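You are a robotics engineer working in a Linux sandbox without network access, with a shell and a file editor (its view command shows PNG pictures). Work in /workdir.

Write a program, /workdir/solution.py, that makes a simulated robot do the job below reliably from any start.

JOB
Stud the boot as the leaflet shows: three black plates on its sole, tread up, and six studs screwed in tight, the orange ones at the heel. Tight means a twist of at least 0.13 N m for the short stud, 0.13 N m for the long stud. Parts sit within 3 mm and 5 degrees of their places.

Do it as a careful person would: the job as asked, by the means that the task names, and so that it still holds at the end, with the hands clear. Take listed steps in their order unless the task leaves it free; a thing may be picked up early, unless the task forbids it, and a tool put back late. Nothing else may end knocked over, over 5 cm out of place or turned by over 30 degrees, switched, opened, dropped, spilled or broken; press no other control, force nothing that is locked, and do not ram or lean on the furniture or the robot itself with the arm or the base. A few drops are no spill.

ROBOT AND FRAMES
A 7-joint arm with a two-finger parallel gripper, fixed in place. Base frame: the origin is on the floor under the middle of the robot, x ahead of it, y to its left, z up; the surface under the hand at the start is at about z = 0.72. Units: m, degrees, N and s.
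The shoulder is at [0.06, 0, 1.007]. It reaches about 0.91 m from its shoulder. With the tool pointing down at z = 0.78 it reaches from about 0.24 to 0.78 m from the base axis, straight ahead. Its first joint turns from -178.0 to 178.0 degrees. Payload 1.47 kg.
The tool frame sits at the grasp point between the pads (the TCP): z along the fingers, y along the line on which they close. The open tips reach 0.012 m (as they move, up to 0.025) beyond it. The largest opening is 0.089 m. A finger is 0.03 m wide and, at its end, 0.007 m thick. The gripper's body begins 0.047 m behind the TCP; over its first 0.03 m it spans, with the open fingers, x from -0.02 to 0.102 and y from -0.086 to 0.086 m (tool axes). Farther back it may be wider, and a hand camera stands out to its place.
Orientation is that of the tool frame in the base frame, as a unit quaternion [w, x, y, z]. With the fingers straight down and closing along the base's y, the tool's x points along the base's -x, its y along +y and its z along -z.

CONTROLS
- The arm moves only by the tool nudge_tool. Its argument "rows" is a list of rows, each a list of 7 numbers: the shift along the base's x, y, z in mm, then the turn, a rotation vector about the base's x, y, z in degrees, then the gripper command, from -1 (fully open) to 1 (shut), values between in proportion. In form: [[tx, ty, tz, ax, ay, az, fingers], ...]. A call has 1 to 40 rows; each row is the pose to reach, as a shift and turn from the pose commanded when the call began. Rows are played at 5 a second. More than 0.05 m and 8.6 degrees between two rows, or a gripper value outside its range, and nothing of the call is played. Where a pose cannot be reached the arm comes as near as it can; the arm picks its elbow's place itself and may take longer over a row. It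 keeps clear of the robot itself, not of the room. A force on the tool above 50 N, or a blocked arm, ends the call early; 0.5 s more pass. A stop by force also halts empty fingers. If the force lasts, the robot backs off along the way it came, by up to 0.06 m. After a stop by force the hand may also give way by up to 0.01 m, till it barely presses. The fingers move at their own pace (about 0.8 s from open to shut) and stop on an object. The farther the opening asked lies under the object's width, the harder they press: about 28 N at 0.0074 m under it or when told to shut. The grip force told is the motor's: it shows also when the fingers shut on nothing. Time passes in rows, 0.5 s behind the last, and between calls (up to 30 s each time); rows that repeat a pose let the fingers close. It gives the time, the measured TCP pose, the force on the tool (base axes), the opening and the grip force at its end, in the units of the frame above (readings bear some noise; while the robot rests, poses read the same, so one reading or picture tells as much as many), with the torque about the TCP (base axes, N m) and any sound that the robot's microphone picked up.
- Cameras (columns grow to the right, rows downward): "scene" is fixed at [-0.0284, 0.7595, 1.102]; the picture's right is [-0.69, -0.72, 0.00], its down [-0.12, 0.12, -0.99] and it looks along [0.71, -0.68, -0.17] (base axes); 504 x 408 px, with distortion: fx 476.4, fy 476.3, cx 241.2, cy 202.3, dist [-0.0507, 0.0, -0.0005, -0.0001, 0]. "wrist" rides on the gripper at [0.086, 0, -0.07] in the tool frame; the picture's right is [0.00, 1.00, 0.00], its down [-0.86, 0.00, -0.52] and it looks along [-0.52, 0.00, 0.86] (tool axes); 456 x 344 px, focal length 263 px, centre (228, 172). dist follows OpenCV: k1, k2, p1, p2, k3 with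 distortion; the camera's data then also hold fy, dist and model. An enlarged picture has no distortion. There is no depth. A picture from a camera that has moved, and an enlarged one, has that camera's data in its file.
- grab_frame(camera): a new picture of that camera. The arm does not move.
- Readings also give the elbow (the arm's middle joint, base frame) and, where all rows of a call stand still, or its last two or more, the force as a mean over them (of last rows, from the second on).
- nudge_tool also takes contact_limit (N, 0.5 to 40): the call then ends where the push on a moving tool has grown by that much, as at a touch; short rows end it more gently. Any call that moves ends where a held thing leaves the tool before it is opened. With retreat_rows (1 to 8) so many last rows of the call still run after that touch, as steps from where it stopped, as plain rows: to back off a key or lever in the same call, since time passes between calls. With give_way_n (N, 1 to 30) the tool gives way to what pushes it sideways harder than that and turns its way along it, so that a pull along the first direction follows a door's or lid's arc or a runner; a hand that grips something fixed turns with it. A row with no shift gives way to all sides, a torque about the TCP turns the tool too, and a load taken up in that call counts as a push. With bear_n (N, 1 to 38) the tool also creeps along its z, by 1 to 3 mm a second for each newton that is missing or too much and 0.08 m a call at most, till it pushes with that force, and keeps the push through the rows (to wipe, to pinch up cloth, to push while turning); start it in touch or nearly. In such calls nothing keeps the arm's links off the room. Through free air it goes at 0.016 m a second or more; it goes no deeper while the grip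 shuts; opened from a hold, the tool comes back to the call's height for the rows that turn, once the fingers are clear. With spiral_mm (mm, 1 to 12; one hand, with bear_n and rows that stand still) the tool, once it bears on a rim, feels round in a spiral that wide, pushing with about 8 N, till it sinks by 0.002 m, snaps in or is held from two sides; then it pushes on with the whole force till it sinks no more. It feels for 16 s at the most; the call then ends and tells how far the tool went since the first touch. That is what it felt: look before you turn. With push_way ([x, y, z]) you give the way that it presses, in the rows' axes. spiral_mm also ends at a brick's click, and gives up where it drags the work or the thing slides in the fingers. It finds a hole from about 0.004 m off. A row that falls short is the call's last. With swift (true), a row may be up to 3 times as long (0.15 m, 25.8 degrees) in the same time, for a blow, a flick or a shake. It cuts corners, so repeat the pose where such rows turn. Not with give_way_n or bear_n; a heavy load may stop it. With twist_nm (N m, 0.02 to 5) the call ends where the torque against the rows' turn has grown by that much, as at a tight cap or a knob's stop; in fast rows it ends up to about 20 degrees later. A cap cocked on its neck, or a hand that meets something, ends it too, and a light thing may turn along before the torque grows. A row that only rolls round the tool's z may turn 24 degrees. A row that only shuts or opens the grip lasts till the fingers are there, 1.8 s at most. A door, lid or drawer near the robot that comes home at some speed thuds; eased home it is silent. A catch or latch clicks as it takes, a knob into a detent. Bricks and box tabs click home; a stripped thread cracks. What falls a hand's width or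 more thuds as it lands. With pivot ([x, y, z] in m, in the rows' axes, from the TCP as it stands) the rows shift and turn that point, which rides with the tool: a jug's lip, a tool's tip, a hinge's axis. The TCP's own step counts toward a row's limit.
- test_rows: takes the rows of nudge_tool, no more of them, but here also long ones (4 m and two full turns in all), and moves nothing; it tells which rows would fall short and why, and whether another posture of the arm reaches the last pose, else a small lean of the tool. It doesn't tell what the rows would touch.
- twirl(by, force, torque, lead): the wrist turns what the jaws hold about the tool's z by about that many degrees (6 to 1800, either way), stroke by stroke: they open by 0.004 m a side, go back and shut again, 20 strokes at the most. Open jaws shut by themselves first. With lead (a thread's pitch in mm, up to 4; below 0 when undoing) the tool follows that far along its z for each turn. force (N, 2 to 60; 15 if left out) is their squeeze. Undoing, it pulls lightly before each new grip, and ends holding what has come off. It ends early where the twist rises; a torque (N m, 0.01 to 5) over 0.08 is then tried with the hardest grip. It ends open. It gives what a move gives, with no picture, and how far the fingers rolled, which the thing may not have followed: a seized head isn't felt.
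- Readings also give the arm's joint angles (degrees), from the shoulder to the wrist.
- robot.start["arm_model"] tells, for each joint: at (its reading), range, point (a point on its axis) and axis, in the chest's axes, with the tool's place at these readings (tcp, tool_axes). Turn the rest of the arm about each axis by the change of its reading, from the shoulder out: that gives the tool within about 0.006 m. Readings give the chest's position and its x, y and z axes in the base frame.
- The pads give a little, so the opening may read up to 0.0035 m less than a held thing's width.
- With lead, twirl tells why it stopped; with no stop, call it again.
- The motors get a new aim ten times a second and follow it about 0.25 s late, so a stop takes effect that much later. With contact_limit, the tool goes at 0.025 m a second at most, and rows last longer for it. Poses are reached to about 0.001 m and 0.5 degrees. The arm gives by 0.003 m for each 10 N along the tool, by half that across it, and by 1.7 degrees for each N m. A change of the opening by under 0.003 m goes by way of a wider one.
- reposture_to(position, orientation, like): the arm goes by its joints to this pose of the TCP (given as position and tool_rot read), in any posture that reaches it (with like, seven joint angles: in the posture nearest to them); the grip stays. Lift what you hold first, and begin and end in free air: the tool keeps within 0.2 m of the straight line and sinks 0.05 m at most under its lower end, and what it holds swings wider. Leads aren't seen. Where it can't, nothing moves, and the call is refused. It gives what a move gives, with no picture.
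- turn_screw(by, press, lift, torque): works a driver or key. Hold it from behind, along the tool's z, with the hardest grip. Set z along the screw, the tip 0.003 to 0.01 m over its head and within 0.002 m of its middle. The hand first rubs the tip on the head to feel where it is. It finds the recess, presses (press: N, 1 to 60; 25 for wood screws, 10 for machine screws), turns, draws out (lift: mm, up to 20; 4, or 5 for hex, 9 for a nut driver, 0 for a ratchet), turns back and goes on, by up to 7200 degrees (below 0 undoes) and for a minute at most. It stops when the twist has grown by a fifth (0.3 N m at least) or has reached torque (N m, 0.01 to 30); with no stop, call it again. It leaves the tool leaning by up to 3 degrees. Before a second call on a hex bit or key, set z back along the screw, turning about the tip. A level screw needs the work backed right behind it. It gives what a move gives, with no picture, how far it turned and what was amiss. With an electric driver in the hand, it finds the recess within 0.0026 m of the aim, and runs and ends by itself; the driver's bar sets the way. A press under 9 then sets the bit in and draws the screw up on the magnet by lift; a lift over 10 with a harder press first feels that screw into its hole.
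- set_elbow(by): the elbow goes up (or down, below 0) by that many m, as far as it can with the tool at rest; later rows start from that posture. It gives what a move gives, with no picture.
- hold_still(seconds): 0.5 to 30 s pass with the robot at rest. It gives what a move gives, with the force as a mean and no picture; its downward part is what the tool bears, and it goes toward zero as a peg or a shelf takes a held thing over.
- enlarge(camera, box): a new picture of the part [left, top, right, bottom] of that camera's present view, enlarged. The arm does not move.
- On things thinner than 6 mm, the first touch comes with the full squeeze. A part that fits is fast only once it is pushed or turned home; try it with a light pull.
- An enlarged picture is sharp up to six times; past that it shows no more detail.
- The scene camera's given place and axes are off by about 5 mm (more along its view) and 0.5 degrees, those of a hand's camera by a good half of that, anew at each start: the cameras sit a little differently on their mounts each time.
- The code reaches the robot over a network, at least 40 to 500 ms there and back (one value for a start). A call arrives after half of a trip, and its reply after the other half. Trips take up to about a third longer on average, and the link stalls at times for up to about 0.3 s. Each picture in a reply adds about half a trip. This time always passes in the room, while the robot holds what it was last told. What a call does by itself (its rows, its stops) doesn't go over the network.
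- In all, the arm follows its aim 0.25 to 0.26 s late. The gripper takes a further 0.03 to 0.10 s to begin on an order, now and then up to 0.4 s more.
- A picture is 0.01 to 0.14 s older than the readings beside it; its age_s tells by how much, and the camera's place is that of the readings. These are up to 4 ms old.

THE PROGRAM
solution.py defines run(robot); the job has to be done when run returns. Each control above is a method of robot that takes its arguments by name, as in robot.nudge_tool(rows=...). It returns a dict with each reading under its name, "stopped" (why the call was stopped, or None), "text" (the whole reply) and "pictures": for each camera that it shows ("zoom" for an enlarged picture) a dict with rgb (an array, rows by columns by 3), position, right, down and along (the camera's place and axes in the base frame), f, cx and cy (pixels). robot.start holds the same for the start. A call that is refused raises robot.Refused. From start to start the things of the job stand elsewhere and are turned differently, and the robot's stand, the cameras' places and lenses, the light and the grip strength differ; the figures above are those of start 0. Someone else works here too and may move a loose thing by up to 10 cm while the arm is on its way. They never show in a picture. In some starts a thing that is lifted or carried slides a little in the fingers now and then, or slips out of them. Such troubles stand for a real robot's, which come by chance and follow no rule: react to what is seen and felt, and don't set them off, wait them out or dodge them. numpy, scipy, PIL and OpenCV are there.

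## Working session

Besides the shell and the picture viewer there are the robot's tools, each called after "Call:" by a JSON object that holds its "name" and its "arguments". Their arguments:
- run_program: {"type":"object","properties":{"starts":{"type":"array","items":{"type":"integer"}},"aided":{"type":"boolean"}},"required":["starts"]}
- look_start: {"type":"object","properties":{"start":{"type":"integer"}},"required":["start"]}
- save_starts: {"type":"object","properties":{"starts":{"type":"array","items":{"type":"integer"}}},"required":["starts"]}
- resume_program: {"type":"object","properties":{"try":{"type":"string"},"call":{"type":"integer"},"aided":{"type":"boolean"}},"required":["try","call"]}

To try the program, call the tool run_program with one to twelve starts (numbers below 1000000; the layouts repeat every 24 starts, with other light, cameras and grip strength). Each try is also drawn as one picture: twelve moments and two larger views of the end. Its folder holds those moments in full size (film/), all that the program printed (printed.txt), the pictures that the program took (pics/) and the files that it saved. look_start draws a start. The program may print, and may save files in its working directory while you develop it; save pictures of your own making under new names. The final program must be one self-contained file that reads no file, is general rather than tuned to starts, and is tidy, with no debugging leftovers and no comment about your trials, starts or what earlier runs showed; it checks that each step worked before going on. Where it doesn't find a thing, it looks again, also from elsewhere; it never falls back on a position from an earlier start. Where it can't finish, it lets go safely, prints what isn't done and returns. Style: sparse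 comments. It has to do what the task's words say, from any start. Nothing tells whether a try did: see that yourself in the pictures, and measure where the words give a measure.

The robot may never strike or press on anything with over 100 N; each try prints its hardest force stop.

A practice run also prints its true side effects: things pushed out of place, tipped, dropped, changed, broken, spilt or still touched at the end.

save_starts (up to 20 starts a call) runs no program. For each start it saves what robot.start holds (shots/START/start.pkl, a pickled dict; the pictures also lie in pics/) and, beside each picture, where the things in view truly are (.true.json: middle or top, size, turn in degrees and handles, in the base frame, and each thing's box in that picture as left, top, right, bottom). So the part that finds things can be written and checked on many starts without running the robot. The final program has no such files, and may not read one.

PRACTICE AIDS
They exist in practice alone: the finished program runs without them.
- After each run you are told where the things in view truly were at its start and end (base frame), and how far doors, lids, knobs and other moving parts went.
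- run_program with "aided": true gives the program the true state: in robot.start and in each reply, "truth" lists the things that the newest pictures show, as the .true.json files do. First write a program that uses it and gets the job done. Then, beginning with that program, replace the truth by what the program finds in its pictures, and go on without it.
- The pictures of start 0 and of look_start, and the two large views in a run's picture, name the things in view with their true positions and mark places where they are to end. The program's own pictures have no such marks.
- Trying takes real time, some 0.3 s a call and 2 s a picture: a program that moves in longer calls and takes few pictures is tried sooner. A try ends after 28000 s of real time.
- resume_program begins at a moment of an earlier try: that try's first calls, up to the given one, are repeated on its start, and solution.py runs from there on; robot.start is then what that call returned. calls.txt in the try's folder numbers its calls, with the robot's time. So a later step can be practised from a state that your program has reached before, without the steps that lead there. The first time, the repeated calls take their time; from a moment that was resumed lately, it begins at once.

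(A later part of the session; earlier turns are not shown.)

```bash
cd /workdir; cat src/f_plan.py src/g_grips.py
```

```text
class Chain:
    """The arm's kinematics, for one posture or a stack of them."""

    def __init__(self, start):
        model, chest = start["arm_model"], Pose(np.array(start["chest position"]), np.transpose(start["chest axes"]))
        self.at, self.limits = np.array(model["at"]), np.array(model["range"])
        self.points, self.axes = chest @ model["point"], unit(model["axis"]) @ chest.R.T
        self.tool = chest @ Pose(np.array(model["tcp"]), np.transpose(model["tool_axes"]))
        self.cross = np.cross(np.eye(3), self.axes[:, None])

    def forward(self, q):
        """The tool's pose, and a point on each joint's axis with its direction."""
        a = np.radians(q - self.at)[..., None, None]
        turns = np.eye(3) + np.sin(a) * self.cross + (1 - np.cos(a)) * (self.cross @ self.cross)
        link, points, axes = Pose(np.zeros(3), np.eye(3)), [], []
        for Q, point, axis in zip(np.moveaxis(turns, -3, 0), self.points, self.axes):
            link = link @ Pose(point - Q @ point, Q)
            points.append(link @ point)
            axes.append(link.R @ axis)
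        return link @ self.tool, np.stack(points, -2), np.stack(axes, -2)

    def converge(self, q, goal, steps, moving=1.0):
        """Damped least squares toward the goal; returns the posture and whether it got there."""
        for _ in range(steps):
            tool, points, axes = self.forward(q)
            error = np.concatenate([goal.p - tool.p, 0.3 * np.radians(turn_of(goal.R @ tool.inv().R))], -1)
            JT = np.concatenate([np.cross(axes, tool.p[..., None, :] - points), 0.3 * axes], -1) * np.c_[moving]
            gram = np.swapaxes(JT, -1, -2) @ JT + 1e-4 * np.eye(6)
            dq = np.degrees(JT @ np.linalg.solve(gram, error[..., None]))[..., 0]
            q = q + dq / np.maximum(1, np.abs(dq).max(-1, keepdims=True) / 20)
        return q, np.abs(error).max(-1) < 0.0005

    def postures(self, goals):
        """For each goal the easiest posture with the elbow up, and its strain."""
        wrists = goals @ (-0.25 * Z)
        best, least = np.zeros((len(wrists), 7)), np.full(len(wrists), np.inf)
        for roll, bend in ((0, 80), (80, 60), (-80, 60), (0, -40)):
            q = np.tile([0.0, 10, 0, 90, roll, bend, 0], (len(wrists), 1))
            q[:, 0] = bearing(wrists - self.points[0])
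            q[:, 6] = bearing((self.forward(q)[0].inv().R @ goals.R)[..., 0])
            q, there = self.converge(q, goals, 20, [1, 1, 0, 1, 1, 1, 1])
            q = wrap(q)
            strain = np.where(there, self.strain(q), np.inf)
            best[strain < least] = q[strain < least]
            least = np.minimum(strain, least)
        return best, least

    def strain(self, q):
        """Grows near a straight elbow, a straight wrist or a joint's end; infinite where the arm shouldn't be."""
        spare = np.minimum(q - self.limits[:, 0], self.limits[:, 1] - q).min(-1)
        room = np.stack([q[..., 3] - 34, np.abs(q[..., 5]) - 14, 140 - q[..., 5], 152 - q[..., 3], spare - 4], -1)
        strain = np.square((1 - room / 18).clip(0)).sum(-1) + 0.3 * (q[..., 5] < 0) + np.abs(q[..., 4]) / 300
        return np.where(room.min(-1) > 0, strain, np.inf)


def separation(frames, boxes, obstacles):
    """For each frame, how far its boxes at least stay from the obstacles."""
    own = np.swapaxes(frames.R, 1, 2)
    fixed = np.broadcast_to(np.eye(3), own.shape)
    axes = np.concatenate([fixed, own, unit(np.cross(fixed[:, :, None], own[:, None]).reshape(-1, 9, 3))], 1)
    axes, local = axes.astype(np.float32), (axes @ frames.R).astype(np.float32)
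    middles, halves = (np.float32(v.T) for v in (obstacles.mean(1), np.diff(obstacles, axis=1)[:, 0] / 2))
    offset, reach = axes @ middles - axes @ np.float32(frames.p[..., None]), np.abs(axes) @ halves
    least = np.full(len(axes), np.inf)
    for low, high in np.float32(boxes):
        gaps = np.abs(offset - local @ (high + low)[:, None] / 2) - reach - np.abs(local) @ (high - low)[:, None] / 2
        least = np.minimum(least, gaps.max(1).min(1))
    return least


@dataclass(eq=False)
class Approach:
    """A way in to a pose: the posture to start from, and the poses from there to the goal."""

    posture: np.ndarray
    standoff: Pose
    above: Pose
    goal: Pose


class Planner:
    EXITS = ((0, 8, 0), (-6, 6, 0), (6, 6, 0), (0, 14, -14), (0, 18, 0), (-10, 18, -8), (10, 18, -8), (0, 32, -14))

    def __init__(self, chain, station):
        self.chain, self.station = chain, station

    def clearance(self, q, tools, boxes, obstacles):
        to_boot, points = self.station.boot.inv(), self.chain.forward(q)[1]
        forearm = points[:, 5, None] + np.linspace(0, 0.8, 6)[:, None] * (points[:, 3] - points[:, 5])[:, None]
        arm = box_distance(to_boot @ forearm, obstacles).min((1, 2)) - 0.06
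        return np.minimum(arm, separation(to_boot @ tools, boxes, obstacles))

    def ranked(self, tools, costs, boxes, obstacles, margin, now, most=150):
        """The reachable ones of these poses, best first, as (index, posture, cost)."""
        order = np.argsort(costs)[:np.isfinite(costs).sum()]
        if len(order):
            order = order[separation(self.station.boot.inv() @ tools[order], boxes, obstacles) > margin][:most]
        if not len(order):
            return []
        q, strain = self.chain.postures(tools[order])
        far = np.abs(q - now).max(1)
        total = costs[order] + 2 * strain + far / 400 + np.clip(far / 20 - 0.5, 0, 1)
        total[self.clearance(q, tools[order], boxes, obstacles) <= margin] = np.inf
        return [(order[k], q[k], total[k]) for k in np.argsort(total) if np.isfinite(total[k])]

    def approach(self, goal, posture, boxes, obstacles, distance):
        """A clear, straight way down to the goal from free air, or None."""
        above, best = goal.shifted(0.012 * Z), (0.009, None)
        away = unit((goal.p - self.station.boot.p) * [1, 1, 0])
        for way in (Z, -goal.R[:, 2], Z + 0.5 * away, Z - 0.5 * heading(bearing(goal.p))):
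            path = above.shifted(np.linspace(0, distance - 0.012, 6)[:, None] * unit(way))
            q, postures = posture, []
            for k in range(6):
                q, there = self.chain.converge(q, path[k], 4)
                postures.append(q)
            if there and np.isfinite(self.chain.strain(np.array(postures))).all():
                room = self.clearance(np.array(postures), path, boxes, obstacles)
                if room.min() > 0.0005 and room[-1] > best[0] + 0.001:
                    best = room[-1], Approach(q, path[-1], above, goal)
                if best[0] > 0.015:
                    break
        return best[1]

    def route(self, start, end, boxes):
        """Postures to pass through so that the arm clears everything on its way, or None."""
        obstacles = self.station.obstacles()

        def room(q):
            return self.clearance(q, self.chain.forward(q)[0], boxes, obstacles)

        def clear(a, b):
            q = np.linspace(a, b, 3 + int(np.abs(b - a) @ [2, 2, 1, 1.5, 0.7, 0.7, 0.3] / 2))
            p = self.chain.forward(q)[0].p
            stray = np.linalg.norm(p - np.linspace(p[0], p[-1], len(p)), axis=1).max()
            gaps = room(q)
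            from_ends = np.minimum(*(np.linalg.norm(p - p[k], axis=1) * 0.15 + gaps[k] - 0.003 for k in (0, -1)))
            return (stray < 0.17 and p[:, 2].min() > p[[0, -1], 2].min() - 0.04
                    and (gaps > np.minimum(from_ends, 0.02)).all())

        def exits(q):
            near = q + np.array([[swing, -rise, 0, -fold, 0, 0, 0] for swing, rise, fold in self.EXITS])
            return [stop for stop, gap in zip(near, room(near)) if gap > 0.025 and clear(q, stop)]

        def length(legs):
            return np.linalg.norm(np.diff(self.chain.forward(np.array(legs))[0].p, axis=0), axis=1).sum() + 0.1 * len(legs)

        if clear(start, end):
            return [end]
        out, back = exits(start), exits(end)
        middles = [(start + end) / 2 - [0, rise, 0, 0, 0, 0, 0] for rise in (10, 20, 35, 50)]
        options = [[stop] for stop in out + back + middles] + [[a, b] for a in out for b in back]
        options += [[a, middle, b] for a in out[:3] for middle in middles[1:] for b in back[:3]]
        for legs in sorted(([start, *stops, end] for stops in options), key=length):
            if all(map(clear, legs, legs[1:])):
                return legs[1:]
        return None
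def pad_places(shape):
    """Where pads can press: closing directions, width, middle, half size of the contact patch, and a rating."""
    if isinstance(shape, Slab):
        return [([axis], 2 * half, shape.middle, (0.011, 0.003), rating)
                for axis, half, rating in ((Y, shape.half[1], 1.0), (X, shape.half[0], 0.7)) if half < 0.042]
    return [(heading([0, 60, 120]), 2 * HEX_FLAT, HEX_HEIGHT / 2 * Z, (0.004, 0.0036), 1.0),
            (heading([30, 90, 150]), 2.31 * HEX_FLAT, HEX_HEIGHT / 2 * Z, (0, 0.0036), 0.7),
            ([Z], shape.top + SHANK, shape.middle, (0, 0.001), 0.45)]


def grips_for(part):
    """Yields sets of grips from above: width, the part's poses in the tool frame, their hold, their direction."""
    up = part.pose.R[2]
    for closings, width, middle, patch, rating in pad_places(part.shape):
        axes, patches = [], []
        for closing in closings:
            upright = X if closing[2] else Z
            spread = np.array([a * patch[0] * np.cross(closing, upright) + b * patch[1] * upright
                               for a, b in itertools.product(np.linspace(-1, 1, 5), repeat=2)])
            for z in turn(np.outer(np.arange(0, 360, 5), closing)) @ -upright:
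                if z @ up < -0.55 and abs(closing @ up) < 0.45:
                    axes += [[np.cross(y, z), y, z] for y in (closing, -closing)]
                    patches += [spread, spread]
        if not axes:
            continue
        places = np.array([[x * MM, 0, tip_reach(width) - depth * MM]
                           for x in range(-14, 15, 2) for depth in np.arange(-3.5, 8)])
        direction, place = np.indices((len(axes), len(places))).reshape(2, -1)
        x, _, z = np.moveaxis(places[place, None] + (patches @ np.swapaxes(axes, 1, 2))[direction], -1, 0)
        hold = (np.minimum(0.015 - np.abs(x), tip_reach(width) - z) / 0.002).clip(0, 1).mean(1)
        hold = np.sqrt(hold) if isinstance(part.shape, Slab) else hold
        direction, place, hold = (v[hold > 0.35] for v in (direction, place, hold))
        R = np.array(axes)[direction]
        yield width, Pose(places[place] - R @ middle, R), rating * hold.clip(max=0.8), direction


def slant(grip):
    """The angle between the part's z and the way back up the fingers, positive toward the camera."""
    return np.degrees(np.arctan2(grip.R[..., 0, 2], -grip.R[..., 2, 2]))


def lowest(points, lean):
    """The height of the lowest of these tool-frame points when the hand leans so."""
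    a = np.radians(lean)[..., None]
    return (points[..., 0] * np.sin(a) - points[..., 2] * np.cos(a)).min(-1)


def finger_height(width, lean):
    return lowest(corners(hand_boxes(width)[0]), lean)


def ready_to_screw(grip, slack=0.0):
    """Whether a stud sits square in the middle of the fingertips, gripped across its flats."""
    proud = grip.p[..., 2] - tip_reach(2 * HEX_FLAT)
    return ((np.abs(grip.p[..., 0]) < 0.0003 + slack * MM) & (np.abs(slant(grip)) < 0.5 + 2 * slack)
            & (np.abs(proud - 0.003) < 0.0003 + 1.2 * slack * MM)
            & (np.abs(wrap(6 * bearing(grip.R[..., 1, :]))) < 6 + 60 * slack))


def into_hole(grip, width, steepest=74):
    """Standing a stud in a hole: the hand's lean, the height of the stud's origin over the rim, and a cost."""
    lean = np.clip(slant(grip), -35, steepest)
    left = np.radians(np.abs(slant(grip) - lean))
    height = np.maximum(HEX_FLAT * np.sin(left) + 0.0002,
                        lowest(grip.p[..., None, :], lean) - finger_height(width, lean) + 0.0008)
    depth = SHANK * np.cos(left) - height
    possible = (depth > 0.0018) & (np.abs(grip.R[..., 1, 2]) < 0.1)
    return lean, height, np.where(possible, (SHANK - depth) / 0.003 + np.abs(lean) / 150, np.inf)


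def onto_ground(shape, grip, width):
    """Laying a part down: the hand's lean, the TCP's height over the ground, and a cost."""
    rest = shape.lying * np.sign(slant(grip))
    lean = np.where(np.abs(grip.R[..., 1, 2]) > 0.9, 0.0, np.clip(slant(grip) - rest, -40, 55))
    left = np.abs(np.degrees(np.arccos(lowest(grip.R[..., None, :, 2], lean).clip(-1, 1))) - shape.lying)
    part = lowest(grip.p[..., None, :] + shape.hull[::3] @ grip.inv().R, lean)
    height = -np.minimum(part - 0.0003, finger_height(width, lean) - 0.001)
    return lean, height, (height + part) / 0.003 + left / 15 + np.abs(lean) / 60


def outlook(shape, grips, width):
    """The cost of what has to follow each grip."""
    if isinstance(shape, Slab):
        over_sole = finger_height(width, slant(grips)) - lowest(grips.p[:, None], slant(grips))
        return np.where(over_sole > 0.0009, np.abs(grips.p[:, 0]) / 0.03, np.inf)
    return np.min([np.where(ready_to_screw(grips), 0, np.inf), 5 + into_hole(grips, width)[2],
                   10 + onto_ground(shape, grips, width)[2]], 0)


@dataclass(eq=False)
class Grasp:
    """How to take a part: its pose in the tool frame, its width, the fingers' play and the way in."""

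    shape: Shape
    grip: Pose
    width: float
    play: float = 0.0
    way: Approach = None
    cost: float = 0.0

    def boxes(self):
        """The hand with the part in it."""
        points = self.grip @ self.shape.hull
        return np.concatenate([hand_boxes(self.width), [[points.min(0), points.max(0)]]])


def plan_grasp(planner, part, now):
    """The best way to take a part, or None."""
    options, sets = [], list(grips_for(part))
    for play, doubt, penalty in ((0.0045, 0.0015, 0), (0.002, 0, 2.5)):
        obstacles = planner.station.obstacles(but=part) + doubt * np.array([[-1, -1, 0], [1, 1, 0]])
        close = obstacles[box_distance(planner.station.boot.inv() @ part.middle, obstacles) < 0.07]
        for width, grips, hold, direction in sets:
            tools, boxes = part.pose @ grips.inv(), hand_boxes(width, min(play, (FULL_OPEN - width) / 2))
            costs = outlook(part.shape, grips, width) + penalty + 5 * (0.8 - hold) + 4 * (1 + tools.R[:, 2, 2])
            costs[separation(planner.station.boot.inv() @ tools, boxes[:2], close) < 0.0009] = np.inf
            order = np.argsort(costs)
            best = order[np.unique(direction[order], return_index=True)[1]]
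            options += [(cost, Grasp(part.shape, grips[best[k]], width, play, None, cost), q, boxes, obstacles)
                        for k, q, cost in planner.ranked(tools[best], costs[best], boxes, obstacles, 0.0008, now)]
    for _, grasp, q, boxes, obstacles in sorted(options, key=lambda option: option[0])[:40]:
        grasp.way = planner.approach(part.pose @ grasp.grip.inv(), q, boxes, obstacles, 0.05)
        if grasp.way and (isinstance(part.shape, Stud) or plan_seat(planner, grasp, q, part)):
            return grasp
    return None


def plan_release(planner, grasp, tools, costs, now, but=None, distance=0.04):
    """The best way in to one of these poses, with room to open the fingers there."""
    boxes, obstacles = hand_boxes(grasp.width, min(0.003, (FULL_OPEN - grasp.width) / 2)), planner.station.obstacles(but)
    for k, q, _ in planner.ranked(tools, costs, boxes, obstacles, 0.0002, now)[:12]:
        way = planner.approach(tools[k], q, boxes, obstacles, distance)
        if way:
            return way
    return None


def plan_seat(planner, grasp, now, but=None):
    tools = stacked([seat @ grasp.grip.inv() for seat in grasp.shape.twins(planner.station.seat(grasp.shape))])
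    return plan_release(planner, grasp, tools, np.zeros(len(tools.p)), now, but)


def plan_socket(planner, grasp, socket, now):
    R = hand(bearing(socket) + np.array([0, -30, 30, -60, 60]))
    tools = Pose(socket + SHANK * Z - R @ grasp.grip.p, R)
    return plan_release(planner, grasp, tools, np.arange(5.0), now, distance=0.03)


def free_room(station, spots):
    """How far each spot lies from the nearest loose part."""
    return np.min([np.linalg.norm(spots - part.middle, axis=-1) for part in station.parts] + [1 + 0 * spots[..., 0]], 0)


def plan_hole(planner, grasp, now):
    hole, yaw = np.indices((len(HOLES), 24)).reshape(2, -1)
    holes = planner.station.holes()[hole]
    costs = 10 * np.hypot(*holes.T[:2]) + np.where(free_room(planner.station, holes) > 0.027, 0, np.inf)
    for steepest in (74, 70, 66):
        lean, height, cost = into_hole(grasp.grip, grasp.width, steepest)
        if np.isfinite(cost):
            R = hand(15.0 * yaw, lean)
            axis = R @ grasp.grip.R[:, 2]
            origins = holes + axis * ((height / axis[:, 2] + SHANK) / 2)[:, None] * [1, 1, 0] + height * Z
            way = plan_release(planner, grasp, Pose(origins - R @ grasp.grip.p, R), costs, now)
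            if way:
                return way
    return None


def plan_ground(planner, grasp, here, now):
    """A way to lay a part down in the open, on the robot's side of the boot."""
    station = planner.station
    lean, height, _ = onto_ground(grasp.shape, grasp.grip, grasp.width)
    spots = station.boot @ np.array([[-0.21, y, 0] for y in np.arange(-0.32, 0.33, 0.08)])
    spot, yaw = np.indices((len(spots), 24)).reshape(2, -1)
    R, spots = hand(15.0 * yaw, lean), spots[spot]
    tools = Pose(spots - (R @ (grasp.grip @ grasp.shape.middle)) * [1, 1, 0] + height * Z, R)
    inward = -(R @ grasp.grip.R[:, 2] * unit(spots * [1, 1, 0])).sum(1)
    costs = 5 * np.linalg.norm(spots - here, axis=1) + inward + np.where(free_room(station, spots) > 0.075, 0, np.inf)
    return plan_release(planner, grasp, tools, costs, now)
```

```bash
cd /workdir; cat src/h_arm.py src/i_job.py src/z_dev.py; cat dev/build.py dev/log.sh dev/lib.py
```

```text
class Arm:
    """The robot's controls. Rows are relative to the commanded pose, so that pose is kept as `aim`."""

    def __init__(self, robot):
        self.robot, self.opening = robot, FULL_OPEN
        self.read(robot.start)
        self.aim, picture = self.tool, robot.start["pictures"]["wrist"]
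        u, _, v = np.linalg.svd(np.stack([picture[k] for k in ("right", "down", "along")], 1))
        self.eye = self.tool.inv() @ Pose(np.array(picture["position"]), u @ v)
        self.wide = View(picture, self.tool, self.width, self.eye)

    def read(self, reply):
        self.tool = Pose(np.array(reply["position"]), Rotation.from_quat(np.roll(reply["tool_rot"], -1)).as_matrix())
        self.q, self.width = np.array(reply["joint angles"]), reply["gripper_width"]
        self.stopped = reply["stopped"]
        self.reply = reply  # DEV
        if self.stopped: log("   stopped:", self.stopped, reply.get("ft_force"))  # DEV
        if "sound" in reply["text"]: log("   sound:", [l for l in reply["text"].splitlines() if "sound" in l])  # DEV
        return reply

    def move(self, goal, step=0.015, rest=2, **limits):
        """Goes straight to a pose; returns whether it got there unhindered."""
        row = np.r_[(goal.p - self.aim.p) / MM, turn_of(goal.R @ self.aim.R.T)]
        distance, degrees = self.aim.gap(goal)
        count = int(np.clip(np.ceil(max(distance / step, degrees / 6)), 1, 36))
        rows = [[*(row * min(k / count, 1)).tolist(), 1 - 2 * float(self.opening) / FULL_OPEN]
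                for k in range(1, count + rest + 1)]
        self.read(self.robot.nudge_tool(rows=rows, **limits))
        there = not self.stopped and self.tool.gap(goal)[0] < 0.005
        self.aim = goal if there else self.tool
        return there

    def shift(self, by, **options):
        return self.move(self.aim.shifted(by), **options)

    def settle(self, goal, **limits):
        """Goes to a pose and works off the error that friction in the joints leaves."""
        there = self.move(goal, **limits)
        for _ in range(5):
            distance, degrees = self.tool.gap(goal)
            if not there or (distance < 0.00035 and degrees < 0.4):
                break
            there = self.move(self.aim.turned(0.7 * turn_of(goal.R @ self.tool.R.T))
                              .shifted(0.7 * (goal.p - self.tool.p)), rest=1, **limits)
        log("   settle", _, ((self.tool.p - goal.p) / MM).round(1), round(self.tool.gap(goal)[1], 2))  # DEV
        return there

    def grip(self, opening):
        self.opening = min(opening, FULL_OPEN)
        self.move(self.aim)

    def reposture(self, pose, like):
        quaternion = np.roll(Rotation.from_matrix(pose.R).as_quat(), 1)
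        self.read(self.robot.reposture_to(position=pose.p.tolist(), orientation=quaternion.tolist(), like=like.tolist()))
        self.aim = self.tool if self.stopped else pose
        if np.abs(self.q - like).max() > 6: log("   posture off", like.round(), self.q)  # DEV
        if self.stopped:
            raise Failed(f"the arm was stopped on its way ({self.stopped})")

    def twirl(self, **options):
        """Returns how far the fingers rolled and whether the twist reached the torque."""
        reply = self.read(self.robot.twirl(**options))
        log("   twirl", options, {k: v for k, v in reply.items() if k in ("fingers rolled", "strokes", "position", "moment", "ft_force", "gripper_width", "time_s")})  # DEV
        self.aim, self.opening = self.tool, self.width
        return reply["fingers rolled"], "torque" in (self.stopped or "")

    def look(self, point=None, radius=0.0):
        """A picture of everything, or an enlarged one of what lies round a point."""
        if point is None:
            picture = self.robot.grab_frame(camera="wrist")["pictures"]["wrist"]
        else:
            wide = self.wide
            wide.camera = self.tool @ self.eye
            size = wide.size * np.clip(2 * radius * wide.scale(point) / wide.size[1], 1 / 6, 1)
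            corner = np.clip(wide.pixel(point) - size / 2, 0, wide.size - size)
            box = np.r_[corner, corner + size].round().astype(int).tolist()
            picture = self.robot.enlarge(camera="wrist", box=box)["pictures"]["zoom"]
        view = View(picture, self.tool, self.width, self.eye)
        dump(view, picture, self)  # DEV
        return view

    def viewing(self, point, R, distance, slope=(0.0, -0.16)):
        """Tool poses with axes R from which the camera sees a point at this distance and slope off its axis."""
        return Pose(point - R @ (self.eye @ (distance * unit([*slope, 1]))), R)
TIGHT = 0.2
PITCH = 1.0
VANTAGES = np.array([[x, y, MAT] for x, y in (
    (-0.02, -0.28), (-0.16, -0.26), (-0.02, 0.26), (-0.2, 0.0), (0.14, -0.05), (-0.2, 0.28), (0.1, -0.33))])
# Views of the sockets: yaw, lean, distance, and the slope at which the camera sees them.
SOCKET_VIEWS = ((0, 25, 0.19, (0, -0.16)), (0, 31, 0.26, (0.3, -0.3)), (0, 31, 0.26, (-0.3, -0.3)),
                (0, 0, 0.18, (0, -0.16)), (95, 0, 0.2, (0, -0.25)), (45, 15, 0.2, (0, -0.25)),
                (-45, 15, 0.2, (0, -0.25)), (-95, 0, 0.2, (0, -0.25)))


class Job:
    def __init__(self, robot):
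        self.arm, self.chain, self.refused = Arm(robot), Chain(robot.start), robot.Refused
        self.station = self.planner = self.held = self.way = None
        self.calibrated, self.fitted, self.lost_at = False, {}, {}

    # Getting about

    def travel(self, posture, pose=None):
        self.back_out()
        boxes = self.held.boxes() if self.held else hand_boxes(self.arm.width)
        stops = self.planner.route(self.arm.q, posture, boxes)
        if stops is None:
            raise Failed("there is no clear way")
        for stop in stops:
            self.arm.reposture(pose if pose and stop is posture else self.chain.forward(stop)[0], stop)
            self.check_hold()
        self.arm.move(self.arm.aim, rest=1)

    def back_out(self):
        """Leaves a work pose the way the hand came."""
        way, self.way = self.way, None
        if way:
            self.arm.shift(max(way.above.p[2] - self.arm.tool.p[2], 0.004) * Z, step=0.006, rest=0)
            self.arm.move(way.standoff)

    def go_in(self, way, short):
        """Comes to rest `short` above the goal."""
        self.way = way
        if self.arm.aim.gap(way.standoff)[0] > 0.002:
            self.arm.move(way.standoff, rest=0)
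        arrived = (self.arm.move(way.above, rest=0, contact_limit=8)
                   and self.arm.settle(way.goal.shifted(short * Z), contact_limit=5))
        self.check_hold()
        if not arrived:
            raise Failed("the hand met something on its way in")

    def stands_at(self, way):
        distance, degrees = self.arm.tool.gap(way.standoff)
        return distance < 0.025 and degrees < 12

    def view_from(self, tools, costs):
        """Goes to the best of these poses that can be reached; returns whether there is one."""
        boxes = self.held.boxes() if self.held else hand_boxes(self.arm.width)
        for k, posture, _ in self.planner.ranked(tools, costs, boxes, self.station.obstacles(), 0.015, self.arm.q):
            self.travel(posture, tools[k])
            return True
        return False

    def look_down_at(self, point, distance):
        yaw, lean = np.array(list(itertools.product((0, -25, 25), (31, 40, 50, 60))), float).T
        tools = self.arm.viewing(point, hand(bearing(point) / 2 + yaw, lean), distance)
        return self.view_from(tools, np.abs(yaw) / 20 + lean / 8)

    # Finding things

    def set_station(self, boot):
        self.station = Station(boot)
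        self.planner = Planner(self.chain, self.station)

    def find_station(self):
        for x, y, z in ((0.4, 0.08, 1.2), (0.36, -0.1, 1.24), (0.36, 0.26, 1.24), (0.28, 0.08, 1.28)):
            pose = Pose(np.array([[x, y, z]]), hand(np.zeros(1), 40))
            self.arm.reposture(pose[0], self.chain.postures(pose)[0][0])
            self.arm.move(self.arm.aim, rest=1)
            board, whole = find_board(self.arm.look())
            if whole:
                break
        else:
            raise Failed("the board was not found")
        self.set_station(board if board.R[0, 0] > 0 else board.turned(180 * Z))
        middle = board.p + RING * Z
        boot = self.look_down_at(middle, 0.28) and find_boot(self.arm.look(middle, 0.11), self.station.boot)
        if not boot:
            raise Failed("the boot's sockets were not found")
        self.set_station(boot)
        middle, views = (boot @ SOCKETS).mean(0), []
        for yaw, lean, distance, slope in SOCKET_VIEWS:
            if self.view_from(self.arm.viewing(middle, hand([yaw], lean), distance, slope), np.zeros(1)):
                views.append(self.arm.look(middle, 0.115 if abs(yaw) > 30 else 0.09))
        self.arm.eye, boot = calibrate(views, self.arm.eye, boot)
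        log("boot", boot.p.round(4), bearing(boot.R[:, 0]).round(2), len(views))  # DEV
        self.set_station(boot)
        self.calibrated = True

    def measure_block(self):
        block = self.station.block
        if self.look_down_at(block.p, 0.22):
            view = self.arm.look(block.p, 0.1)
            pose = refine(view, BLOCK, block, np.eye(3), [2, 2, 0.1, 0.1, 0.1, 1])
            log("block", ((pose.p - block.p) / MM).round(1), agreement(view, BLOCK, pose))  # DEV
            if agreement(view, BLOCK, pose)[1] > 0.6:
                self.station.block = pose

    def loose(self, shape):
        return [part for part in self.station.parts if part.shape is shape and part not in self.fitted.values()]

    def inspect(self, shapes, near, within, earlier=None):
        """Looks closely at a place and notes the part that rests there."""
        radius = within + (0.02 if isinstance(shapes[0], Stud) else 0.05)
        seen = identify(self.arm.look(near, radius), self.station, shapes, near, within, earlier)
        log("  inspect", rel(self, near), seen and (seen.shape.name, round(seen.tilt), rel(self, seen.middle), round(bearing(seen.pose.R[:, 0]))))  # DEV
        if earlier:
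            self.station.parts.remove(earlier)
        if seen and not any(part.shape is seen.shape and np.linalg.norm(part.middle - seen.middle) < 0.012
                            for part in self.station.parts):
            self.station.parts.append(seen)
            return seen
        return None

    def search(self, shape):
        """Looks from one place after another until a loose part of this shape is known."""
        studs = isinstance(shape, Stud)
        shapes, total, spots, size = ((LONG, SHORT), 6, stud_spots, 0.018) if studs else (PLATES, 3, plate_spots, 0.025)
        places = self.station.boot @ VANTAGES
        likely = self.lost_at.pop(shape, places[0 if studs else 2])
        self.back_out()
        self.arm.grip(FULL_OPEN)

        def known():
            return [part for part in self.station.parts if part.shape in shapes]

        for visit, place in enumerate(sorted(places, key=lambda p: np.linalg.norm(p - likely))):
            if self.look_down_at(place, 0.38):
                for spot in spots(self.arm.look(), self.station)[:12]:
                    if len(known()) < total and all(np.linalg.norm(spot - p.middle) > size for p in known()):
                        self.inspect(shapes, spot, size)
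            if self.loose(shape) and (visit or len(known()) >= total):
                return
        if self.look_down_at(self.station.boot @ (SOLE * Z), 0.25):
            for x, y in itertools.product((-0.025, 0.025), np.arange(-0.125, 0.13, 0.05)):
                if not self.loose(shape):
                    self.inspect([shape], self.station.boot @ np.array([x, y, PLATE_TOP + 0.005]), 0.028)
        if not self.loose(shape):
            self.station.parts = list(self.fitted.values())
            raise Failed(f"no {shape.name} was found")

    # Taking and carrying

    def check_hold(self):
        if self.held and self.arm.width < self.held.width - 0.006:
            shape, self.held = self.held.shape, None
            self.lost_at[shape] = self.arm.tool.p
            raise Failed(f"the {shape.name} slipped out")

    def take(self, shape):
        """Picks up a part of this shape."""
        part, fresh = None, False
        for _ in range(6):
            if not self.loose(shape):
                self.search(shape)
            plans = [(plan_grasp(self.planner, p, self.arm.q), p) for p in ([part] if part else self.loose(shape))]
            plans = [plan for plan in plans if plan[0]]
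            if not plans:
                self.station.parts = [p for p in self.station.parts if p not in self.loose(shape)]
                raise Failed(f"no {shape.name} can be gripped")
            grasp, part = min(plans, key=lambda plan: plan[0].cost)
            log(f" grasp {shape.name} t{part.tilt:.0f}", rel(self, part.middle), f"cost {grasp.cost:.1f} w{grasp.width / MM:.0f} play {grasp.play / MM} slant {slant(grasp.grip):.0f} lean {angle(grasp.way.goal.R[:, 2], -Z):.0f}", grasp.way.posture.round())  # DEV
            if fresh and self.stands_at(grasp.way):
                return self.close_on(part, grasp)
            self.back_out()
            self.arm.grip(grasp.width + 2 * grasp.play)
            self.travel(grasp.way.posture, grasp.way.standoff)
            self.lost_at[shape] = part.middle
            part, fresh = self.inspect([shape], part.middle, 0.012, part), True
        raise Failed(f"the {shape.name} could not be lined up")

    def close_on(self, part, grasp):
        arm = self.arm
        if abs(arm.opening - min(grasp.width + 2 * grasp.play, FULL_OPEN)) > MM:
            arm.grip(grasp.width + 2 * grasp.play)
        self.station.parts.remove(part)
        self.go_in(grasp.way, 0.002)
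        arm.shift(-0.002 * Z, contact_limit=5)
        grasp.grip = grasp.grip.shifted((arm.tool.inv() @ part.pose.p - grasp.grip.p) * [1, 0, 1])
        log("   at grasp", ((arm.tool.p - grasp.way.goal.p) / MM).round(1))  # DEV
        arm.grip(0)
        log("   width", arm.width)  # DEV
        if abs(arm.width - grasp.width) > 0.004:
            arm.grip(grasp.width + 2 * grasp.play)
            raise Failed(f"the fingers did not close on the {part.shape.name}")
        self.held = grasp
        self.back_out()
        self.feel_grip()

    def feel_grip(self):
        """Sees how the part now sits in the fingers."""
        self.check_hold()
        held, tool = self.held, self.arm.tool
        expected = tool @ held.grip
        view = self.arm.look(expected @ held.shape.middle, 0.022 if isinstance(held.shape, Stud) else 0.05)
        self.check_hold()
        pose = find_in_hand(view, held.shape, expected)
        log("  in hand", pose and (((tool.inv() @ pose).p - held.grip.p) / MM).round(1), pose and turn_of((tool.inv() @ pose).R @ held.grip.R.T).round(1), pose and np.round(agreement(view, held.shape, pose), 2), self.arm.width)  # DEV
        if pose is None:
            raise Failed(f"the {held.shape.name} is not seen in the hand")
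        held.grip = tool.inv() @ pose

    def carry(self, choose):
        """Carries the part to the place that `choose` plans for its grip, and does what it says there."""
        checked = False
        for _ in range(5):
            action, way = choose()
            log(" carry", action.__name__, rel(self, way.goal.p), round(angle(way.goal.R[:, 2], -Z)), way.posture.round())  # DEV
            if checked and self.stands_at(way):
                return action(way)
            self.travel(way.posture, way.standoff)
            self.feel_grip()
            checked = True
        raise Failed(f"the {self.held.shape.name} keeps sliding in the fingers")

    def let_go(self, play):
        """Opens and backs out; returns the part's shape and where it was left."""
        held, self.held = self.held, None
        middle = self.lost_at[held.shape] = self.arm.tool @ (held.grip @ held.shape.middle)
        self.arm.grip(held.width + 2 * play)
        self.back_out()
        return held.shape, middle

    def lower_into(self, way, depth):
        """Lowers the part until it touches, feeling round if it meets a rim; returns whether it went in."""
        self.go_in(way, depth + 0.0015)
        start = self.arm.aim
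        for aside in (0 * X, *(0.0012 * heading([0, 90, 180, 270]))):
            if aside.any():
                self.arm.move(start)
                self.arm.move(start.shifted(aside))
            self.arm.shift(-(depth + 0.0025) * Z, step=0.0015, rest=1, contact_limit=3)
            log("   lowered", ((self.arm.tool.p - way.goal.p) / MM).round(1), self.arm.reply["ft_force"])  # DEV
            self.check_hold()
            if self.arm.tool.p[2] < way.goal.p[2] + max(0.4 * depth, 0.001):
                return True
        return False

    # Putting down

    def interim(self):
        """A place from which the part can be taken with a better grip."""
        way = isinstance(self.held.shape, Stud) and plan_hole(self.planner, self.held, self.arm.q)
        if way:
            return self.stand_in_hole, way
        way = plan_ground(self.planner, self.held, self.arm.tool.p, self.arm.q)
        if way:
            return self.lay_down, way
        raise Failed(f"there is no place for the {self.held.shape.name}")

    def stand_in_hole(self, way):
        foot = ((way.goal @ self.held.grip) @ self.held.shape.hull)[:, 2].min()
        if not self.lower_into(way, self.station.holes()[0, 2] - foot):
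            raise Failed("the stud does not enter the block")
        shape, middle = self.let_go(0.0035)
        self.inspect([shape], middle, 0.015)

    def lay_down(self, way):
        self.go_in(way, 0.003)
        self.arm.shift(-0.004 * Z, step=0.0015, contact_limit=3)
        shape, middle = self.let_go(0.005)
        self.inspect([shape], middle, 0.02)

    # The steps

    def seated(self, plate):
        seat = self.station.seat(plate)
        view = self.arm.look(seat.p, 0.05)
        pose = refine(view, plate, seat, np.eye(3), [1.5, 1.5, 1.5, 2, 2, 2])
        distance, degrees = pose.gap(seat)
        log("  seated?", plate.name, ((pose.p - seat.p) / MM).round(1), turn_of(pose.R @ seat.R.T).round(1), np.round(agreement(view, plate, pose), 2))  # DEV
        return agreement(view, plate, pose)[1] > 0.55 and distance < 0.0025 and degrees < 4

    def fit_plate(self, plate):
        def seat(way):
            if not self.lower_into(way, plate.top):
                raise Failed(f"the {plate.name} does not go over its sockets")
            self.let_go(0.003)
            if not self.seated(plate):
                self.inspect([plate], self.station.seat(plate) @ plate.middle, 0.03)
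                raise Failed(f"the {plate.name} does not lie flat on the sole")
            self.fitted[plate] = Sighting(plate, self.station.seat(plate))
            self.station.parts.append(self.fitted[plate])

        def choose():
            way = plan_seat(self.planner, self.held, self.arm.q)
            return (seat, way) if way else self.interim()

        self.take(plate)
        self.carry(choose)

    def stud_height(self, shape, socket):
        """How far the stud in a socket stands proud of its plate, or None if none stands there."""
        view = self.arm.look(socket + 0.008 * Z, 0.025)
        fits = []
        for height, roll in itertools.product(np.arange(0, 8) * MM, range(0, 60, 10)):
            pose = Pose(socket + height * Z, turn(roll * Z))
            fits.append((agreement(view, shape, pose)[0], pose))
        fits = [refine(view, shape, pose, np.eye(3), [0.15, 0.15, 2, 0.5, 0.5, 8])
                for _, pose in sorted(fits, key=lambda fit: -fit[0])[:4]]
        pose = max(fits, key=lambda fit: agreement(view, shape, fit)[0])
        log("  stud", ((pose.p - socket) / MM).round(1), np.round(agreement(view, shape, pose), 2))  # DEV
        return pose.p[2] - socket[2] if agreement(view, shape, pose)[1] > 0.55 else None

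    def fit_stud(self, index):
        shape = LONG if index < 2 else SHORT
        socket = self.station.boot @ (SOCKETS[index] + (PLATE_TOP - RING) * Z)

        def screw(way):
            arm = self.arm
            self.go_in(way, 0.0025)
            arm.shift(-0.005 * Z, step=0.001, rest=1, contact_limit=3)
            log("   touch", ((arm.tool.p - way.goal.p) / MM).round(1), arm.reply["ft_force"])  # DEV
            self.check_hold()
            self.held, self.lost_at[shape] = None, socket
            for _ in range(4):
                rolled, tight = arm.twirl(by=900, lead=PITCH, torque=TIGHT)
                height = self.stud_height(shape, socket)
                if tight or height is None:
                    break
            self.back_out()
            height = self.stud_height(shape, socket)
            if not tight or height is None or height > 0.0015:
                raise Failed(f"the {shape.name} did not screw in")
            self.fitted[index] = Sighting(shape, Pose(socket, np.eye(3)))
            self.station.parts.append(self.fitted[index])

        def choose():
            way = ready_to_screw(self.held.grip, 1.0) and plan_socket(self.planner, self.held, socket, self.arm.q)
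            return (screw, way) if way else self.interim()

        self.take(shape)
        self.carry(choose)

    def recover(self):
        """Gets the hand empty and into free air."""
        self.back_out()
        if self.held:
            self.carry(self.interim)

    def do(self, step, done, attempts=10):
        for _ in range(attempts):
            try:
                self.recover()
                step()
            except (Failed, self.refused) as trouble:
                print("Trying again:", trouble)
            if done():
                return
        raise Failed("too many attempts")

    def work(self):
        self.do(self.find_station, lambda: self.calibrated, 3)
        for plate in PLATES:
            self.do(lambda: self.fit_plate(plate), lambda: plate in self.fitted)
        self.measure_block()
        for index in range(len(SOCKETS)):
            self.do(lambda: self.fit_stud(index), lambda: index in self.fitted)

    def finish(self):
        self.recover()
        self.look_down_at(self.station.boot @ (SOLE * Z), 0.3)


def run(robot):
    job = Job(robot)
    try:
        job.work()
        print("The boot is studded.")
    except (Failed, robot.Refused) as trouble:
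        print("Not done:", trouble)
    job.finish()
import pickle as _pk, time as _tm
_T0 = _tm.time(); _N = [0]; _ARM = [None]
np.set_printoptions(precision=4, suppress=True, linewidth=200, legacy="1.25")
def log(*a):
    print(f"[{_ARM[0].reply['time_s'] if _ARM[0] else 0:6.0f} #{_N[0]}]", *a, flush=True)
def rel(job, p): return ((job.station.boot.inv() @ p) / MM).round(1)
def dump(view, picture, arm):
    _ARM[0] = arm; _N[0] += 1
    pic = dict(picture); pic["rgb"] = cv2.imencode(".png", picture["rgb"])[1]
    _pk.dump(dict(pic=pic, p=arm.tool.p, R=arm.tool.R, w=arm.width, eye=(arm.eye.p, arm.eye.R), truth=arm.reply.get("truth")), open(f"v{_N[0]:03d}.pkl", "wb"))
import glob,sys,re
final='final' in sys.argv
parts=[open(f).read().rstrip('\n') for f in sorted(glob.glob('/workdir/src/[a-y]_*.py'))]
s='\n\n\n'.join(parts)+'\n'
if final: s=''.join(l for l in s.splitlines(True) if not l.rstrip().endswith('# DEV'))
else:
    s+='\n\n'+open('/workdir/src/z_dev.py').read()
    for f in sys.argv[1:]: s+='\n\n'+open(f).read()
open('/workdir/solution.py','w').write(s); compile(s,'s','exec'); print(len(s.splitlines()),'lines')
#!/bin/bash
sed -e "s/stopped: stopped in row \([0-9]*\): the force on the tool changed by as much as was asked; the commanded pose now lies on the row's line, as far along as the tool got/TOUCH row \1/" -e "s/{'by.*'position'/ pos/" -e "s/'ft_force.*'fingers rolled'/rolled/" -e 's/array(//g' -e 's/  */ /g' $1/printed.txt | cut -c1-170
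import glob,pickle,time,sys,os
for f in sorted(glob.glob('/workdir/src/[a-y]_*.py')): exec(compile(open(f).read(),f,'exec'))
np.set_printoptions(precision=4, suppress=True, linewidth=200,legacy='1.25')
log=print
def load(f,mount=np.zeros(6),w=None):
    d=pickle.load(open(f,'rb'))
    if d['pic']['rgb'].ndim<3: d['pic']['rgb']=cv2.imdecode(d['pic']['rgb'],1)
    if 'mount' in d and not np.any(mount): mount=d['mount']
    tool=Pose(d['p'],d['R']); pic=d['pic']
    u,_,vv=np.linalg.svd(np.stack([pic[k] for k in ("right","down","along")],1)); told=Pose(np.array(pic['position']),u@vv)
    eye=Pose(*d['eye']) if 'eye' in d else tool.inv()@told@Pose(mount[:3],turn(mount[3:]))
    v=View(pic,tool,w or d['w'] or 0.089,eye); v.truth=d.get('truth'); v.told=told; v.d=d; return v
def show(ims,n=4,f='/workdir/pics/a.png'):
    ims=[np.clip(i,0,255).astype(np.uint8) for i in ims]; ims=[np.dstack([i]*3) if i.ndim==2 else i for i in ims]
    h=max(i.shape[0] for i in ims); w=max(i.shape[1] for i in ims)
    ims=[cv2.copyMakeBorder(i,0,h-i.shape[0],0,w-i.shape[1],0) for i in ims]
    while len(ims)%n: ims.append(ims[0]*0)
    cv2.imwrite(f,np.vstack([np.hstack(ims[i:i+n]) for i in range(0,len(ims),n)])[...,::-1])
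def draw(v,shape,pose,col=(0,255,0),im=None,k=2):
    if im is None: im=cv2.resize(v.rgb.astype(np.uint8),None,fx=k,fy=k,interpolation=cv2.INTER_CUBIC)
    _,px,_,_=shape.outline(v,pose); sh=v.shows(px)
    for p,s in zip(px,sh): cv2.circle(im,tuple(np.round((p+0.5)*k-0.5).astype(int).tolist()),1,col if s else (255,0,0),-1)
    return im
def crop(v,im,P,r=0.02,k=2,size=300):
    c=(v.pixel(P)+0.5)*k; h=r*v.scale(P)*k
    M=np.array([[size/2/h,0,size/2-c[0]*size/2/h],[0,size/2/h,size/2-c[1]*size/2/h]])
    return cv2.warpAffine(im,M,(size,size))
def label(im,t):
    for i,l in enumerate(t.split('\n')): cv2.putText(im,l,(3,14+14*i),0,0.45,(200,0,200),1)
    return im
```

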